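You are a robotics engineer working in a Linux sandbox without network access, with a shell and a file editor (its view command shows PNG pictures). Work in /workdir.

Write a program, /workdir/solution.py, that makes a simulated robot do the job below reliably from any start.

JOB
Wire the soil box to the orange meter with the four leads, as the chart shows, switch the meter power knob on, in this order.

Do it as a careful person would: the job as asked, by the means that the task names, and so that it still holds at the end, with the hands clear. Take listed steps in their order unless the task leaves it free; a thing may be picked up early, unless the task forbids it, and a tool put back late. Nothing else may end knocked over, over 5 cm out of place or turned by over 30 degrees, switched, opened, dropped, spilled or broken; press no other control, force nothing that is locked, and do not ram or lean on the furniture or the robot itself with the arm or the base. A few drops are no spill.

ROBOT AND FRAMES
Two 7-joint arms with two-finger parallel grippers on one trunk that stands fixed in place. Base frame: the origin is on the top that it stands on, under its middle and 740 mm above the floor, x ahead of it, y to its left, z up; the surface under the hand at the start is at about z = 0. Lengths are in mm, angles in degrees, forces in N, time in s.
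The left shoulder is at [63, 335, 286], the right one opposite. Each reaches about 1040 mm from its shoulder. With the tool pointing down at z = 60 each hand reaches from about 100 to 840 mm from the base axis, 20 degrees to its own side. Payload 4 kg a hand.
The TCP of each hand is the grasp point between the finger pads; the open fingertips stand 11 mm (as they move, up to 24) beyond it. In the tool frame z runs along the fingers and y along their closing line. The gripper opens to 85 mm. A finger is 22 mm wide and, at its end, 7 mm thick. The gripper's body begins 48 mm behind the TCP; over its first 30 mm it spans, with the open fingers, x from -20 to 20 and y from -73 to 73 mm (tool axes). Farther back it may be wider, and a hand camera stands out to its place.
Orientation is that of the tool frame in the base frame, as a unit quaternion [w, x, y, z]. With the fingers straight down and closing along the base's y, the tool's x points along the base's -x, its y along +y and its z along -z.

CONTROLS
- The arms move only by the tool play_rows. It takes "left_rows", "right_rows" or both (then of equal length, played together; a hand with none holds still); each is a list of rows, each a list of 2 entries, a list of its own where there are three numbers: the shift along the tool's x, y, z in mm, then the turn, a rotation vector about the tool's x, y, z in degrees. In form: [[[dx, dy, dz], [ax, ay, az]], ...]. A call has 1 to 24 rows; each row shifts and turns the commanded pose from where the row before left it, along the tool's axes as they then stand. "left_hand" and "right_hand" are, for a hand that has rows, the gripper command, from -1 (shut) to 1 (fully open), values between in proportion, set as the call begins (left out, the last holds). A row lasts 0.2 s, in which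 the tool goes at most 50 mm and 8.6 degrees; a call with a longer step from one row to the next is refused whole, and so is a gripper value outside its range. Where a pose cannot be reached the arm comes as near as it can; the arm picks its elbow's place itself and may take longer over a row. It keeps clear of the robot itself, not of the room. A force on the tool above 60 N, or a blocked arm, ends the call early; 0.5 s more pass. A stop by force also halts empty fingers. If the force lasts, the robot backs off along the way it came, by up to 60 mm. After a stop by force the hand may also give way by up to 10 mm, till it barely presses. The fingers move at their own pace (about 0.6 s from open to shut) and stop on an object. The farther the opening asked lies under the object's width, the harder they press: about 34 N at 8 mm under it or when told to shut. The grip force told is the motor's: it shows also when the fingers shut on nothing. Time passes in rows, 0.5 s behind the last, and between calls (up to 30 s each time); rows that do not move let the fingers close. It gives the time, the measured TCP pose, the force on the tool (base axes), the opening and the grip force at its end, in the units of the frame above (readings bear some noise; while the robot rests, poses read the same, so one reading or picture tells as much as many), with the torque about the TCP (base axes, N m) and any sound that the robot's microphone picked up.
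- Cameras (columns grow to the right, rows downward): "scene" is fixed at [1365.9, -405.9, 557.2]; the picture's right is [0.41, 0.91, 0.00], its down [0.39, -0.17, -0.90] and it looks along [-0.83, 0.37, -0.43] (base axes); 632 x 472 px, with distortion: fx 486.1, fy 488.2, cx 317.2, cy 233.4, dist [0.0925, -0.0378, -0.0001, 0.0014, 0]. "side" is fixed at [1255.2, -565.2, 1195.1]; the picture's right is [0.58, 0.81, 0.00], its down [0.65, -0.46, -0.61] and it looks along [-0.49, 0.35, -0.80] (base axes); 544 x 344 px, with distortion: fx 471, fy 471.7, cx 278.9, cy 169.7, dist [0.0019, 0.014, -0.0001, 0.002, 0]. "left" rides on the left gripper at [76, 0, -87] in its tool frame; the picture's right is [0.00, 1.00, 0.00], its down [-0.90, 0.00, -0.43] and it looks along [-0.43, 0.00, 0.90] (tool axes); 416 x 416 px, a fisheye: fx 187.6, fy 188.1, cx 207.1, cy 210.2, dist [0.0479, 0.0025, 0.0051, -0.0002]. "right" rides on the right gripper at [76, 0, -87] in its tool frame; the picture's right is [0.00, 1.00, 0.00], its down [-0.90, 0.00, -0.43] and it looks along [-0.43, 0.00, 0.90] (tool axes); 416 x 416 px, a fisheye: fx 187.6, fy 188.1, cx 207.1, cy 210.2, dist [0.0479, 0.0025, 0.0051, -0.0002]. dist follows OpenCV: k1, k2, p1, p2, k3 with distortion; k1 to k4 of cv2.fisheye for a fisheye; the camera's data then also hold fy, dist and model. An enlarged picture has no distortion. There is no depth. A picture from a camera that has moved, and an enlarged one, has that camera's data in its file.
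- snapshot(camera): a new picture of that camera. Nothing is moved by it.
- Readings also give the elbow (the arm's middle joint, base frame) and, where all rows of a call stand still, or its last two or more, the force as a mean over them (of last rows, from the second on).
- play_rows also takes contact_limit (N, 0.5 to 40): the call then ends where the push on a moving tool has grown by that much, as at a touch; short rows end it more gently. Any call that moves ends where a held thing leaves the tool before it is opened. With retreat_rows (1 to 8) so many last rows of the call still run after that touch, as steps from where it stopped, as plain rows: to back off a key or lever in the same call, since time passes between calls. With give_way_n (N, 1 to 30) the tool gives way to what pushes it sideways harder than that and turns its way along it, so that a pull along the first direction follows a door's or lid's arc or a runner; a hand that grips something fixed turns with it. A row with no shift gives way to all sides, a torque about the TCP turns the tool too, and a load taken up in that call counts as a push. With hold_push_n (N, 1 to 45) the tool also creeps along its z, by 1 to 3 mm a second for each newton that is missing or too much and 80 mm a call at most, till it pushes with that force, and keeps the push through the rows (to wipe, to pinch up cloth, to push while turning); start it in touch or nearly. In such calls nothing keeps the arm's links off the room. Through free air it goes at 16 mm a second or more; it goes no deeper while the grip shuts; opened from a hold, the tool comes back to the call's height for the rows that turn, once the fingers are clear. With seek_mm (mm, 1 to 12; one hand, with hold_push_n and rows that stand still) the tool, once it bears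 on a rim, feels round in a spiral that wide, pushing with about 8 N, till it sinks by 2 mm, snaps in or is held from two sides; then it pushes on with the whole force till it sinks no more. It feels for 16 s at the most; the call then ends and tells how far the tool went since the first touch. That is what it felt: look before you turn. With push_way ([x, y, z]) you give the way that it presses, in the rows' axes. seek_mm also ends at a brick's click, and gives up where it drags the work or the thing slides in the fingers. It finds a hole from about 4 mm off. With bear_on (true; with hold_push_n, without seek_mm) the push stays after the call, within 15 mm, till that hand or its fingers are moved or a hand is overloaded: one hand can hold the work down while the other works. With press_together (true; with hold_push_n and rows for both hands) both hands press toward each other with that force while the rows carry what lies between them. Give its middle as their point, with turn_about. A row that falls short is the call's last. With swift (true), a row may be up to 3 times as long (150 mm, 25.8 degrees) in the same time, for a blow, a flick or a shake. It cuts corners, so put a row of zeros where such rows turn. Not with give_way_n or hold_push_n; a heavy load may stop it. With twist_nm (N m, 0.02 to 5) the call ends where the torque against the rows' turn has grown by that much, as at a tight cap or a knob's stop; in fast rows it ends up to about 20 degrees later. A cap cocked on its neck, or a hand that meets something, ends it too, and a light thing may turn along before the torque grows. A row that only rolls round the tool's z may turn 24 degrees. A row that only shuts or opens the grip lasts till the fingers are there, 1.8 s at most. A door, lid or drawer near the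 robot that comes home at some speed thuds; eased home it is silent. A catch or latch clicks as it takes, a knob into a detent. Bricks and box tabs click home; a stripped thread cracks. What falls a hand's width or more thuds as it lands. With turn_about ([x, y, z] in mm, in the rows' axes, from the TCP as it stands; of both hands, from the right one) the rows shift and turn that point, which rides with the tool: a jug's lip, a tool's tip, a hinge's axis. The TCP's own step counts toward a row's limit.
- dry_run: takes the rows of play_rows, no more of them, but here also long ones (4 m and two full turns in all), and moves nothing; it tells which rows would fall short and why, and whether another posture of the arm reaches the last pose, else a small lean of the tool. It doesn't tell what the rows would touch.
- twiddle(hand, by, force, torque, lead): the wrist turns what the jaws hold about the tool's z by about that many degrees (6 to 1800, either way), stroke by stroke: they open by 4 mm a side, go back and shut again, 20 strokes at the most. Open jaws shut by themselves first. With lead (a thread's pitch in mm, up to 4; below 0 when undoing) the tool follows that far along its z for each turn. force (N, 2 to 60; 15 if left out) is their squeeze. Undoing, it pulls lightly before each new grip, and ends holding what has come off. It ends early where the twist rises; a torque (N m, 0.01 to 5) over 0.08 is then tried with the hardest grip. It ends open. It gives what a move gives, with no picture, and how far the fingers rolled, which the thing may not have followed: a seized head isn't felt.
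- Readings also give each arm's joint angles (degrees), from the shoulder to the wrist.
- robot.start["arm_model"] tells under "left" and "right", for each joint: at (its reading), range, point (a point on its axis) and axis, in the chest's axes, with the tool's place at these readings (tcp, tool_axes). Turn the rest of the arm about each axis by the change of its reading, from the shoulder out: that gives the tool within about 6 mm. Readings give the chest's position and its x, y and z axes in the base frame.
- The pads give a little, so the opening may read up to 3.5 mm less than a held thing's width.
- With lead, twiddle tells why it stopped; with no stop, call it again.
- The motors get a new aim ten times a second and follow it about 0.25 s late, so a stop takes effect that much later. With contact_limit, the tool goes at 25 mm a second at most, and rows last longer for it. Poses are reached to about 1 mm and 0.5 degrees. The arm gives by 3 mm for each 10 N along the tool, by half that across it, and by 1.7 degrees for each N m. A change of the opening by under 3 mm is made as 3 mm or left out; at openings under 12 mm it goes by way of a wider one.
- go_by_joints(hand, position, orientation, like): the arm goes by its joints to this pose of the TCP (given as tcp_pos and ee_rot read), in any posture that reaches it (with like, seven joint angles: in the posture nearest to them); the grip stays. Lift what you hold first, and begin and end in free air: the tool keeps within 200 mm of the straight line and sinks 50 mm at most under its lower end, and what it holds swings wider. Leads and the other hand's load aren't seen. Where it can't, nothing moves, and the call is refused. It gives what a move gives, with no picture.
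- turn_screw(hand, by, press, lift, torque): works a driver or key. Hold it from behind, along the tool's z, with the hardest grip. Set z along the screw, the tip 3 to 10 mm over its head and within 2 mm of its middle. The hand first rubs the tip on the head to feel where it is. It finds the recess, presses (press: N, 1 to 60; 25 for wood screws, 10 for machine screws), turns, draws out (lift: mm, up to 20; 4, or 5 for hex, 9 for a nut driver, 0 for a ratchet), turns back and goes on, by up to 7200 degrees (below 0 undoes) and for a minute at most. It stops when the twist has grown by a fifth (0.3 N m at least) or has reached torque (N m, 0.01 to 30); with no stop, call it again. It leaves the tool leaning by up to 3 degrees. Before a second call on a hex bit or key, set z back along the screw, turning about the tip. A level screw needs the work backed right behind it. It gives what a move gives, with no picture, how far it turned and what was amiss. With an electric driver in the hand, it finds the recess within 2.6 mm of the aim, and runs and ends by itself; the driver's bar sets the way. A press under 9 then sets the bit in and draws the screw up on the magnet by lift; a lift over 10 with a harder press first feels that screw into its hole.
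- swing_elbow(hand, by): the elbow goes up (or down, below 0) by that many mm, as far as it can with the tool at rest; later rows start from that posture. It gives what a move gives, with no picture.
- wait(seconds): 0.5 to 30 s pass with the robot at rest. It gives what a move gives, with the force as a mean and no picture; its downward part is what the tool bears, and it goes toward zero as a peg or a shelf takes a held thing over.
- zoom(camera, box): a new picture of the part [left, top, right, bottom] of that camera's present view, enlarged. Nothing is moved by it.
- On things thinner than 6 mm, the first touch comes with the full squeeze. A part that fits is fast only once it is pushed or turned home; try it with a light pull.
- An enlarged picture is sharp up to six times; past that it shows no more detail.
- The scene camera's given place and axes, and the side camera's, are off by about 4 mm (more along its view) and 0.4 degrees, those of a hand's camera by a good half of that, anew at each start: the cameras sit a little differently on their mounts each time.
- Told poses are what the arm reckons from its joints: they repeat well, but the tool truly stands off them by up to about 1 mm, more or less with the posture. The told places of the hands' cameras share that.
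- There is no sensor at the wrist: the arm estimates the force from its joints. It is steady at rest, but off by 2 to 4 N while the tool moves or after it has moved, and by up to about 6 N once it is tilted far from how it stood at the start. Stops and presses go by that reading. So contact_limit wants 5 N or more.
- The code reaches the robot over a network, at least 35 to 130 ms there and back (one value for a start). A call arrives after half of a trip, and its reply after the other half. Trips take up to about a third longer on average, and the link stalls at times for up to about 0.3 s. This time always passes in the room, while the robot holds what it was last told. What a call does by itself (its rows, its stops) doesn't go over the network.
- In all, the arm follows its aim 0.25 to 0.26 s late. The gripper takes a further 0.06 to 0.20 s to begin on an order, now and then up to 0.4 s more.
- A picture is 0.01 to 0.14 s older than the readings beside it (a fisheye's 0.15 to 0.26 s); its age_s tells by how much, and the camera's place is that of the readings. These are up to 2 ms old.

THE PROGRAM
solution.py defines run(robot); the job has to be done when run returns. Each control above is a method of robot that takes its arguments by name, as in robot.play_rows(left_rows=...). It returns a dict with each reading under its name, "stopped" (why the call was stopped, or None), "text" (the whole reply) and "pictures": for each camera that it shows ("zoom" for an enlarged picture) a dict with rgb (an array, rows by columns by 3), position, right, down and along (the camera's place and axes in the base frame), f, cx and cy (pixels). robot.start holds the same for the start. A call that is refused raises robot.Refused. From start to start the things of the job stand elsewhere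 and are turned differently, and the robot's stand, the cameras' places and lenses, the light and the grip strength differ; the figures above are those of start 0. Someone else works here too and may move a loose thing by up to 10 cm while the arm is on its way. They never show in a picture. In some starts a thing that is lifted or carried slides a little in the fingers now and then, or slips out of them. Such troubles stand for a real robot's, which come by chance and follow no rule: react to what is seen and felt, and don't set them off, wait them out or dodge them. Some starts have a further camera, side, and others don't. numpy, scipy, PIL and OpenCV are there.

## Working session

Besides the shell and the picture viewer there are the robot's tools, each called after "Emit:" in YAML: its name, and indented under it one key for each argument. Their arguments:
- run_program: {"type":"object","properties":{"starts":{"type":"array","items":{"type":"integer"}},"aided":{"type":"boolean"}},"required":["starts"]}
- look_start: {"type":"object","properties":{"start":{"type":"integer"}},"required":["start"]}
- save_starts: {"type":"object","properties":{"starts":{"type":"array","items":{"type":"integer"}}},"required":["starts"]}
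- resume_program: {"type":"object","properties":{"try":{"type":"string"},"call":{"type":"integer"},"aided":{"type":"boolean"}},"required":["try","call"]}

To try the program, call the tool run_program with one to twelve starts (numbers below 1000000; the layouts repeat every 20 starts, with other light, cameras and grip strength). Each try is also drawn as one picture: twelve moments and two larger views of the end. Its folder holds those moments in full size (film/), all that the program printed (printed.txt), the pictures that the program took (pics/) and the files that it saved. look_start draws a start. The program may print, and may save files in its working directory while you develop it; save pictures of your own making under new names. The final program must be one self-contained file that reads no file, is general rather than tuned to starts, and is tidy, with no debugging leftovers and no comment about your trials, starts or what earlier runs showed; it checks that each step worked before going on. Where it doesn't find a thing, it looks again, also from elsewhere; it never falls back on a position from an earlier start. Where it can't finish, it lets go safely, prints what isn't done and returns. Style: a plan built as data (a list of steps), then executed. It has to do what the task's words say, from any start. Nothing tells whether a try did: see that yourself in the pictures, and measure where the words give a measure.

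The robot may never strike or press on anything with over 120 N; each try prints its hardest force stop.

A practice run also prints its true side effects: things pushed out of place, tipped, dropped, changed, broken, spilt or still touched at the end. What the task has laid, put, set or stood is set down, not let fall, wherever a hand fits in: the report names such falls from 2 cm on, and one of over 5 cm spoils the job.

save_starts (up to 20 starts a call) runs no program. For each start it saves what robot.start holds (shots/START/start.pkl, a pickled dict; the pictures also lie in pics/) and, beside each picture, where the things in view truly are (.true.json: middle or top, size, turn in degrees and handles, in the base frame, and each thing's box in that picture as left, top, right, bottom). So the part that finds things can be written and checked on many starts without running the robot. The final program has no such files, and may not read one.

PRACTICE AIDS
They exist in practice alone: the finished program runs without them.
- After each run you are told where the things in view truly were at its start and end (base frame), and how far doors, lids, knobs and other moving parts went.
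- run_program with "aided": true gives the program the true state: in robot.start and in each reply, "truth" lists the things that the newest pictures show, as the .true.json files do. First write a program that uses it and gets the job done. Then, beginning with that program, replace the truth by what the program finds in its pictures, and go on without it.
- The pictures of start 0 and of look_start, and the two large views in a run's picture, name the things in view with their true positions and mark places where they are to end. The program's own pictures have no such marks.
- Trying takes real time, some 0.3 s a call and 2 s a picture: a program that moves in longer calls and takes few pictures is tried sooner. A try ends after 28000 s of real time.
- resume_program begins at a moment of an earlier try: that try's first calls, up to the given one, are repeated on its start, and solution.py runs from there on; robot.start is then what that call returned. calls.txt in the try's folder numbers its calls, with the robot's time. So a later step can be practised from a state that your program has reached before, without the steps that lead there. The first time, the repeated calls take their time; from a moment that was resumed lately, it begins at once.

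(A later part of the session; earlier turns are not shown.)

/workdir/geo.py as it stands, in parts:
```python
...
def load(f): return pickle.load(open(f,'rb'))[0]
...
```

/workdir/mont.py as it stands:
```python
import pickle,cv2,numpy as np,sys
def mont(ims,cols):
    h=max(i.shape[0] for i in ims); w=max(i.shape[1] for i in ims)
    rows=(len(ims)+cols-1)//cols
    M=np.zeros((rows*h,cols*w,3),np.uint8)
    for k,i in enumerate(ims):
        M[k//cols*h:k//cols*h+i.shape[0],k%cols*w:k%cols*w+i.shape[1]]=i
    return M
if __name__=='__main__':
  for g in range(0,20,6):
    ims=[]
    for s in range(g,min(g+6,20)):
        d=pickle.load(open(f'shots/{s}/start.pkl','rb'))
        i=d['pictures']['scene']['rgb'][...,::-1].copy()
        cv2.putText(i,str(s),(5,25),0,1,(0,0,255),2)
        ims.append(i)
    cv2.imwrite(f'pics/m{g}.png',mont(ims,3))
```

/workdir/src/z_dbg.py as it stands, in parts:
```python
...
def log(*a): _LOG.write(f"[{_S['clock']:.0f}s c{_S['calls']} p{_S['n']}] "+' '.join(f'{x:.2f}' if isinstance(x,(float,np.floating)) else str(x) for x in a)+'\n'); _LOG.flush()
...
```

```bash
cd /workdir; cut -c1-190 runs/009_start0/log.txt | grep -v "force on the tool changed" | sed 's/stopped in row//' | head -70
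```

```text
[13s c2 p0] >> Done: get ready
[15s c4 p1] >> Done: read the chart
[17s c8 p4] spot_instrument meter [ 409.5 -128.5   40. ] 0.00
[17s c9 p5] measure_instrument meter [ 409. -127.] -0.06 missing set()
[17s c10 p6] spot_instrument soil box [ 709.5 -127.    40. ] 0.00
[17s c11 p7] measure_instrument soil box [ 709.9 -125.6] -0.03 missing set()
[17s c11 p7] survey {'red': [P[ 467.4 -192.6    9.5] y3.6 p0.0, P[ 469.8 -232.4    9.5] y3.4 p0.0], 'yellow': [P[ 668.3 -184.6    9.5] y173.8 p-0.0, P[ 664.6 -224.4    9.5] y175.2 p-0.0], 'g
[33s c19 p11] fit_mount [0.39, -2.97, -2.13, -0.06, 0.1, -0.25] 8
[33s c19 p11] >> Done: calibrate the hand camera
[36s c23 p14] measure_instrument meter [ 409.6 -132.8] 0.23 missing set()
[36s c24 p15] measure_instrument soil box [ 708.9 -129.1] 0.27 missing set()
[36s c24 p15] survey {'red': [P[ 467.7 -197.9    9.5] y3.2 p0.0, P[ 470.1 -237.3    9.5] y3.5 p0.0], 'yellow': [P[ 667.5 -188.4    9.5] y174.2 p-0.0, P[ 663.9 -228.1    9.5] y175.2 p-0.0], '
[36s c24 p15] >> Done: order the leads
[39s c28 p18] measure_instrument meter [ 409.6 -133. ] 0.33 missing set()
[39s c29 p19] measure_instrument soil box [ 709.  -128.9] 0.38 missing set()
[39s c29 p19] survey {'yellow': [P[ 667.8 -188.     9.5] y174.3 p-0.0, P[ 664.2 -227.9    9.5] y175.4 p-0.0]}
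[45s c33 p21] measure_plug yellow P[ 666.6 -187.1   10.2] y175.1 p0.0 0.90 TRUE [666.0, -186.0, 10.0] y175.0 t90
[45s c33 p21] grasp_pose [175.1   6.    0. ]
[55s c41 p22] look_at_hand P[  4.6   0.1 -19. ] y0.3 p-0.0 0.84 11.6
[60s c44 p23] look_at_hand P[  4.7   0.5 -19. ] y-0.2 p-0.0 0.84 11.6
[60s c44 p23] line_up [ 0.1 -0.1  0. ] 0.97 TRUE [675.0, -166.0, 41.0] y91.0 t90
[67s c47 p23] back_up [-0.9 92.3 -1.1]
[68s c49 p24] look_at_hand P[  4.1   0.4 -19. ] y0.2 p0.0 0.81 11.6
[68s c49 p24] line_up [ 0.1 -0.1  0. ] 0.84 TRUE [675.0, -159.0, 41.0] y91.0 t90
[80s c53 p24]    !  3 (right hand): it sank and bears again, or is held fro ['the right tool went since the first touch: [-1.6, 5.6, 0.6]']
[87s c62 p24]    !  ['heard: snap']
[88s c64 p24] press_home True 7.6/-0 7.6/2 7.6/5 7.7/8 7.6/10 7.8/12 7.7/14 8.1/18 8.8/19 end 13.53 
[93s c68 p24] >> Done: plug the yellow lead into the soil box
[95s c72 p27] measure_instrument meter [ 409.4 -132.8] 0.29 missing set()
[95s c73 p28] measure_instrument soil box [ 707. -128.] -0.06 missing set()
[95s c73 p28] survey {'red': [P[ 467.7 -197.7    9.5] y4.9 p0.0, P[ 470.3 -237.3    9.5] y3.8 p0.0]}
[100s c77 p30] measure_plug red P[ 467.4 -196.1   10.8] y3.7 p0.0 0.90 TRUE [471.0, -195.0, 10.0] y3.0 t90
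[100s c77 p30] grasp_pose [3.7 6.  0. ]
[109s c84 p31] look_at_hand P[  4.3  -0.3 -19.4] y0.0 p0.0 0.85 11.6
[114s c87 p32] look_at_hand P[  5.1   0.4 -19.4] y0.1 p0.0 0.85 11.6
[114s c87 p32] line_up [-0.6  1.8 -0. ] 1.06 TRUE [334.0, -170.0, 39.0] y90.0 t93
[121s c90 p32] back_up [ -1.2 142.4   0.2]
[122s c92 p33] look_at_hand P[  4.5   0.3 -19.4] y0.5 p4.3 0.85 11.6
[122s c92 p33] line_up [ 0.4 -0.4  0. ] 0.92 TRUE [334.0, -161.0, 39.0] y90.0 t93
[126s c95 p33]    !  3 (right hand): it sank and bears again, or is held fro ['the right tool went since the first touch: [0.0, 6.1, 0.5]']
[131s c101 p33]    !  ['heard: snap']
[132s c103 p33] press_home True 7.2/-0 7.2/4 7.2/9 7.7/13 8.1/18 10.5/16 end 12.84 
[137s c107 p33] >> Done: plug the red lead into the meter
[140s c111 p36] measure_instrument meter [ 410.  -133.2] 0.24 missing set()
[140s c112 p37] measure_instrument soil box [ 706.9 -128.5] -0.14 missing set()
[140s c112 p37] survey {'yellow': [P[ 691.2 -147.5    9.5] y277.8 p-0.0, P[ 640.6 -222.7    9.5] y156.2 p-0.0]}
[148s c117 p39] >> Trying again: the yellow plug isn't where it was seen
[156s c124 p42] measure_instrument meter [ 409.2 -131.4] 0.13 missing set()
[156s c125 p43] measure_instrument soil box [ 707.3 -127.6] -0.18 missing set()
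[156s c125 p43] survey {'yellow': [P[ 698.6 -150.1    9.5] y274.1 p-0.0, P[ 641.2 -222.6    9.5] y157.0 p0.0]}
[165s c130 p45] >> Trying again: the yellow plug isn't where it was seen
[173s c137 p48] measure_instrument meter [ 409.  -133.4] 0.17 missing set()
[173s c138 p49] measure_instrument soil box [ 706.5 -129.1] -0.16 missing set()
[173s c138 p49] survey {'yellow': [P[ 673.9 -141.2    9.5] y276.1 p-0.0, P[ 640.5 -223.7    9.5] y157.0 p0.0]}
[182s c143 p51] measure_plug yellow P[ 671.5 -146.8   39.7] y270.4 p-8.6 0.79 TRUE [673.0, -139.0, 40.0] y90.0 t90
[182s c143 p51] grasp_pose [270.4  -2.6   0. ]
[190s c148 p51]    !  5 (right hand): the arm was blocked; the commanded pose []
[190s c148 p51] >> Trying again:  5 (right hand): the arm was blocked; the commanded pose is now the measured one
[205s c161 p54] measure_instrument meter [ 409.5 -132.7] 0.28 missing set()
[205s c162 p55] measure_instrument soil box [ 696.8 -136.7] 1.65 missing {'red'}
[205s c162 p55] survey {'yellow': [P[ 679.2 -150.2    9.5] y278.6 p-0.0, P[ 634.  -222.2    9.5] y152.3 p-0.0]}
[214s c167 p57] >> Trying again: the yellow plug isn't where it was seen
[222s c174 p60] measure_instrument meter [ 408.5 -131.9] 0.25 missing set()
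[222s c175 p61] measure_instrument soil box [ 695.9 -136.5] 1.87 missing set()
[222s c175 p61] survey {'yellow': [P[ 686.  -149.4    9.5] y277.9 p-0.0, P[ 633.8 -221.8    9.5] y152.8 p0.0]}
[231s c180 p63] >> Trying again: the yellow plug isn't where it was seen
[232s c182 p63] >> Stopped: the yellow lead isn't in the meter
[232s c182 p63] >> Not done: plug the yellow lead into the meter; plug the red lead into the soil box; plug the blue lead into the soil box; plug the green lead into the meter; plug the blue
```

View /workdir/runs/009_start7/film.png

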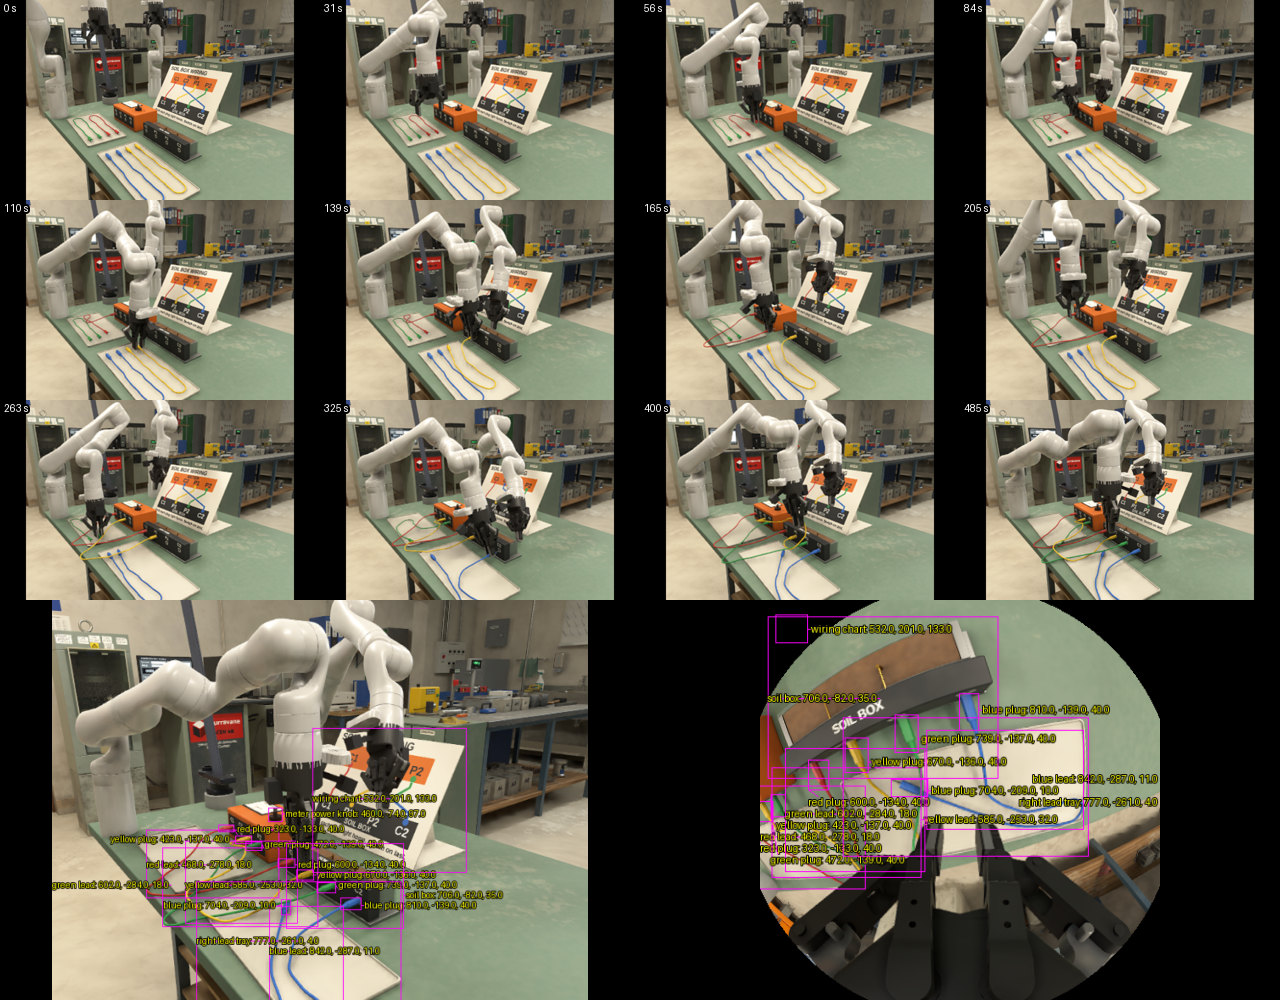

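```bash
cd /workdir; cat > lg.sh <<'E'
#!/bin/bash
# lg.sh dir from to [pattern]
awk -v a=$2 -v b=$3 '{t=substr($1,2)+0; if(t>=a&&t<=b)print}' runs/$1/log.txt | grep -v "force on the tool changed\|heard: snap" | sed 's/stopped in row//; s/measure_instrument/MI/; s/missing set()//; s/the right tool went since the first touch//; s/(right hand): it sank and bears again, or is held fro/sank/; s/  */ /g; s/\[ /[/g' | grep -E "${4:-.}" | cut -c1-170
E
chmod +x lg.sh; ./lg.sh 009_start7 30 430 "MI meter|press|Try|survey|measure_plug|back_up"; ./lg.sh 009_start1 225 410 "press|Try|survey|measure_plug|grasp|look_at|line_up"
```

```text
[37s c23 p14] MI meter [406.3 -127.8] -0.44 
[37s c24 p15] survey {'red': [P[472.7 -198.1 9.5] y-3.3 p0.0, P[470. -237.8 9.5] y-3.6 p0.0], 'yellow': [P[650.3 -198.7 9.5] y177.0 p-0.0, P[648.4 -238.6 9.5] y177.8 p-0.
[40s c28 p18] MI meter [406.2 -127.8] -0.43 
[40s c29 p19] survey {'red': [P[472.8 -198.3 9.5] y-2.5 p0.0, P[470.2 -238. 9.5] y-3.6 p0.0]}
[46s c33 p21] measure_plug red P[472.4 -196.6 10. ] y-3.5 p0.0 0.90 TRUE [474.0, -196.0, 10.0] y-4.0 t90
[68s c47 p23] back_up [0.5 141.3 0.4]
[90s c59 p24] press_home True 9.9/-3 10.0/1 10.0/7 10.0/11 10.6/16 end 13.53 
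[97s c67 p27] MI meter [402.4 -126.7] -1.40 
[97s c68 p28] survey {'yellow': [P[650.1 -197.9 9.5] y177.4 p-0.0, P[648.4 -237.9 9.5] y177.9 p-0.0]}
[103s c72 p30] measure_plug yellow P[649.7 -197.6 11.3] y177.5 p0.0 0.90 TRUE [647.0, -198.0, 10.0] y177.0 t90
[124s c86 p32] back_up [1.1 90.5 -0.6]
[139s c101 p33] press_home True 4.6/-1 4.6/2 4.7/5 4.7/7 5.0/9 5.5/12 6.4/14 6.7/16 end 10.62 
[146s c109 p36] MI meter [402.6 -127.4] -1.49 
[146s c110 p37] survey {'red': [P[444.9 -236.4 9.5] y-0.5 p0.0]}
[152s c114 p39] measure_plug red P[445.1 -234.3 10.8] y-0.3 p0.0 0.90 TRUE [447.0, -234.0, 10.0] y-1.0 t90
[172s c128 p41] back_up [1.1 90.4 0.1]
[193s c145 p42] press_home True 5.9/-1 5.8/2 5.9/6 5.9/9 5.9/12 6.1/15 6.4/18 6.7/20 7.3/23 7.9/24 end 12.28 
[199s c153 p45] MI meter [402.6 -127.1] -1.46 
[199s c154 p46] survey {'yellow': [P[635.9 -230.7 9.5] y161.7 p0.0]}
[205s c158 p48] measure_plug yellow P[635.8 -230.3 9.6] y161.5 p0.0 0.90 TRUE [633.0, -230.0, 10.0] y161.0 t90
[224s c171 p50] back_up [3.8 140.5 0. ]
[242s c185 p51] press_home True 7.3/-2 7.3/2 7.3/6 7.4/10 7.5/14 8.2/18 9.1/21 end 13.32 
[250s c193 p54] MI meter [401.3 -126.9] -1.80 
[250s c194 p55] survey {'green': [P[468.7 -277.8 9.5] y-3.1 p0.0, P[465.4 -317.5 9.5] y-1.5 p0.0]}
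[255s c198 p57] measure_plug green P[466.9 -277.1 10.5] y-3.4 p0.0 0.90 TRUE [468.0, -277.0, 10.0] y-4.0 t90
[274s c211 p59] back_up [3.9 141. -0.2]
[294s c226 p60] press_home True 6.3/-2 6.4/2 6.3/6 6.3/9 7.0/13 7.5/16 8.4/19 end 11.89 
[301s c234 p63] MI meter [399.3 -125.9] -1.90 
[301s c235 p64] survey {'blue': [P[645.8 -274.9 9.5] y166.1 p-0.0, P[639.7 -306.5 9.5] y172.2 p-0.0]}
[306s c239 p66] measure_plug blue P[644.4 -274.7 11.2] y165.4 p0.0 0.91 TRUE [642.0, -274.0, 10.0] y165.0 t90
[327s c252 p68] back_up [1. 91.5 -0.7]
[343s c269 p69] press_home True 5.5/0 5.5/2 5.5/4 5.6/6 5.6/9 6.3/11 6.9/13 7.2/15 7.3/17 end 11.60 
[351s c277 p72] MI meter [399.6 -125.9] -2.04 
[351s c278 p73] survey {'green': [P[455.8 -154.2 9.5] y83.4 p0.0, P[484.4 -319.9 9.5] y10.2 p0.0]}
[356s c282 p75] >> Trying again: the green plug isn't where it was seen
[360s c288 p78] MI meter [398.2 -124.4] -2.09 
[360s c289 p79] survey {'green': [P[484.8 -319. 9.5] y10.1 p-0.0]}
[366s c293 p81] measure_plug green P[483.6 -318.9 11.1] y10.0 p0.0 0.90 TRUE [485.0, -318.0, 10.0] y10.0 t90
[386s c307 p83] back_up [0.5 90.7 1.6]
[395s c314 p84] press_home True end 11.42 
[403s c322 p87] MI meter [399.2 -125.9] -2.02 
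[403s c323 p88] survey {'blue': [P[847.4 -131.5 9.5] y273.6 p-0.0, P[706.2 -210.9 9.5] y135.8 p0.0]}
[412s c327 p88] >> Trying again: the right hand doesn't get to [812. -209. 138.]
[420s c334 p91] MI meter [398.2 -124.3] -1.97 
[420s c335 p92] survey {'blue': [P[854. -129.3 9.5] y277.3 p-0.0, P[708.3 -209.7 9.5] y135.5 p-0.0]}
[429s c339 p92] >> Trying again: the right hand doesn't get to [824. -209. 138.]
[228s c173 p63] survey {'yellow': [P[623.4 -212.4 9.5] y161.6 p-0.0]}
[233s c177 p65] measure_plug yellow P[623.4 -211.3 10.3] y161.2 p0.0 0.90 TRUE [622.0, -210.0, 10.0] y161.0 t90
[233s c177 p65] grasp_pose [161.2 6. 0. ]
[241s c183 p66] look_at_hand P[4.8 0.2 -18.5] y0.0 p-0.0 0.83 11.5
[245s c186 p67] look_at_hand P[4.6 0.6 -18.5] y0.3 p-0.0 0.77 11.5
[245s c186 p67] line_up [0.4 1.3 0. ] 1.02 TRUE [433.0, -170.0, 40.0] y90.0 t90
[252s c192 p68] look_at_hand P[4.2 0.2 -18.5] y-0.1 p-0.0 0.66 11.5
[252s c192 p68] line_up [-0. -0.1 0. ] 0.93 TRUE [433.0, -161.0, 40.0] y90.0 t90
[267s c202 p68] press_home True 8.7/1 8.7/5 8.7/9 8.7/12 end 12.75 
[273s c211 p72] survey {'red': [P[437.6 -220.5 9.5] y2.7 p0.0]}
[279s c215 p74] measure_plug red P[438.2 -218. 9.1] y2.7 p0.0 0.86 TRUE [441.0, -217.0, 10.0] y2.0 t90
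[279s c215 p74] grasp_pose [2.7 6. 0. ]
[290s c221 p74] >> Trying again: the fingers shut to 0.3 mm on the red plug
[297s c229 p78] survey {'red': [P[420.8 -220.3 9.5] y3.8 p-0.0]}
[302s c233 p80] measure_plug red P[433.3 -218.6 10.9] y2.8 p0.0 0.81 TRUE [439.0, -218.0, 10.0] y2.0 t90
[302s c233 p80] grasp_pose [2.8 6. 0. ]
[310s c239 p80] >> Trying again: the fingers shut to 2.6 mm on the red plug
[320s c250 p86] survey {'red': [P[418.8 -222.4 9.5] y2.2 p0.0]}
[326s c254 p88] measure_plug red P[431.8 -219.4 9.2] y1.3 p4.9 0.76 TRUE [439.0, -219.0, 10.0] y1.0 t90
[326s c254 p88] grasp_pose [1.3 10.9 0. ]
[334s c261 p88] >> Trying again: the fingers shut to 3.2 mm on the red plug
[342s c269 p92] survey {'red': [P[429.9 -221.4 9.5] y2.7 p-0.0]}
[347s c273 p94] measure_plug red P[438.1 -220.1 7.5] y1.1 p0.0 0.83 TRUE [440.0, -220.0, 10.0] y1.0 t90
[347s c273 p94] grasp_pose [1.1 6. 0. ]
[362s c282 p95] >> Trying again: the red plug isn't in the hand
[368s c290 p99] survey {'red': [P[437.6 -247.1 9.5] y-3.3 p0.0]}
[374s c294 p101] measure_plug red P[437.6 -246.3 11.3] y-3.9 p4.6 0.89 TRUE [440.0, -246.0, 10.0] y-4.0 t90
[374s c294 p101] grasp_pose [-3.9 10.6 0. ]
[383s c302 p102] look_at_hand P[3.4 -0.2 -24.1] y0.5 p-5.0 0.86 11.2
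[388s c305 p103] look_at_hand P[4.6 0.6 -24.1] y0.2 p-5.0 0.82 11.2
[388s c305 p103] line_up [0.5 0.9 0. ] 0.90 TRUE [596.0, -179.0, 39.0] y92.0 t90
[395s c310 p104] look_at_hand P[4.2 0.6 -24.1] y-0.1 p-5.0 0.78 11.2
[395s c310 p104] line_up [0.3 -1.1 -0. ] 0.84 TRUE [597.0, -171.0, 39.0] y92.0 t90
[401s c313 p104] >> Trying again: 3 (right hand): the held thing left the tool; the commanded pose is now the measured one
```

```bash
cd /workdir; cat > pv.py <<'E'
import pickle,sys,cv2,numpy as np
from mont import mont
# pv.py cols scale run:idx,idx ...
ims=[]
for a in sys.argv[3:]:
    d,ix=a.split(':'); P=pickle.load(open(f'runs/{d}/pics.pkl','rb'))
    for i in ix.split(','):
        im=cv2.imdecode(P[int(i)-1][0]['rgb'],1)[...,::-1]; sc=float(sys.argv[2]); im=cv2.resize(im,None,fx=sc,fy=sc,interpolation=cv2.INTER_AREA)
        cv2.putText(im,d[4:].replace('start','')+':'+i,(3,14),0,.5,(255,0,255),1); ims.append(im)
cv2.imwrite('/tmp/a.png',mont(ims,int(sys.argv[1])))
E
python3 pv.py 4 1 009_start1:69,70,73,79 009_start7:52,53,61,62,70,71,85,86
```

```text
(no output)
```

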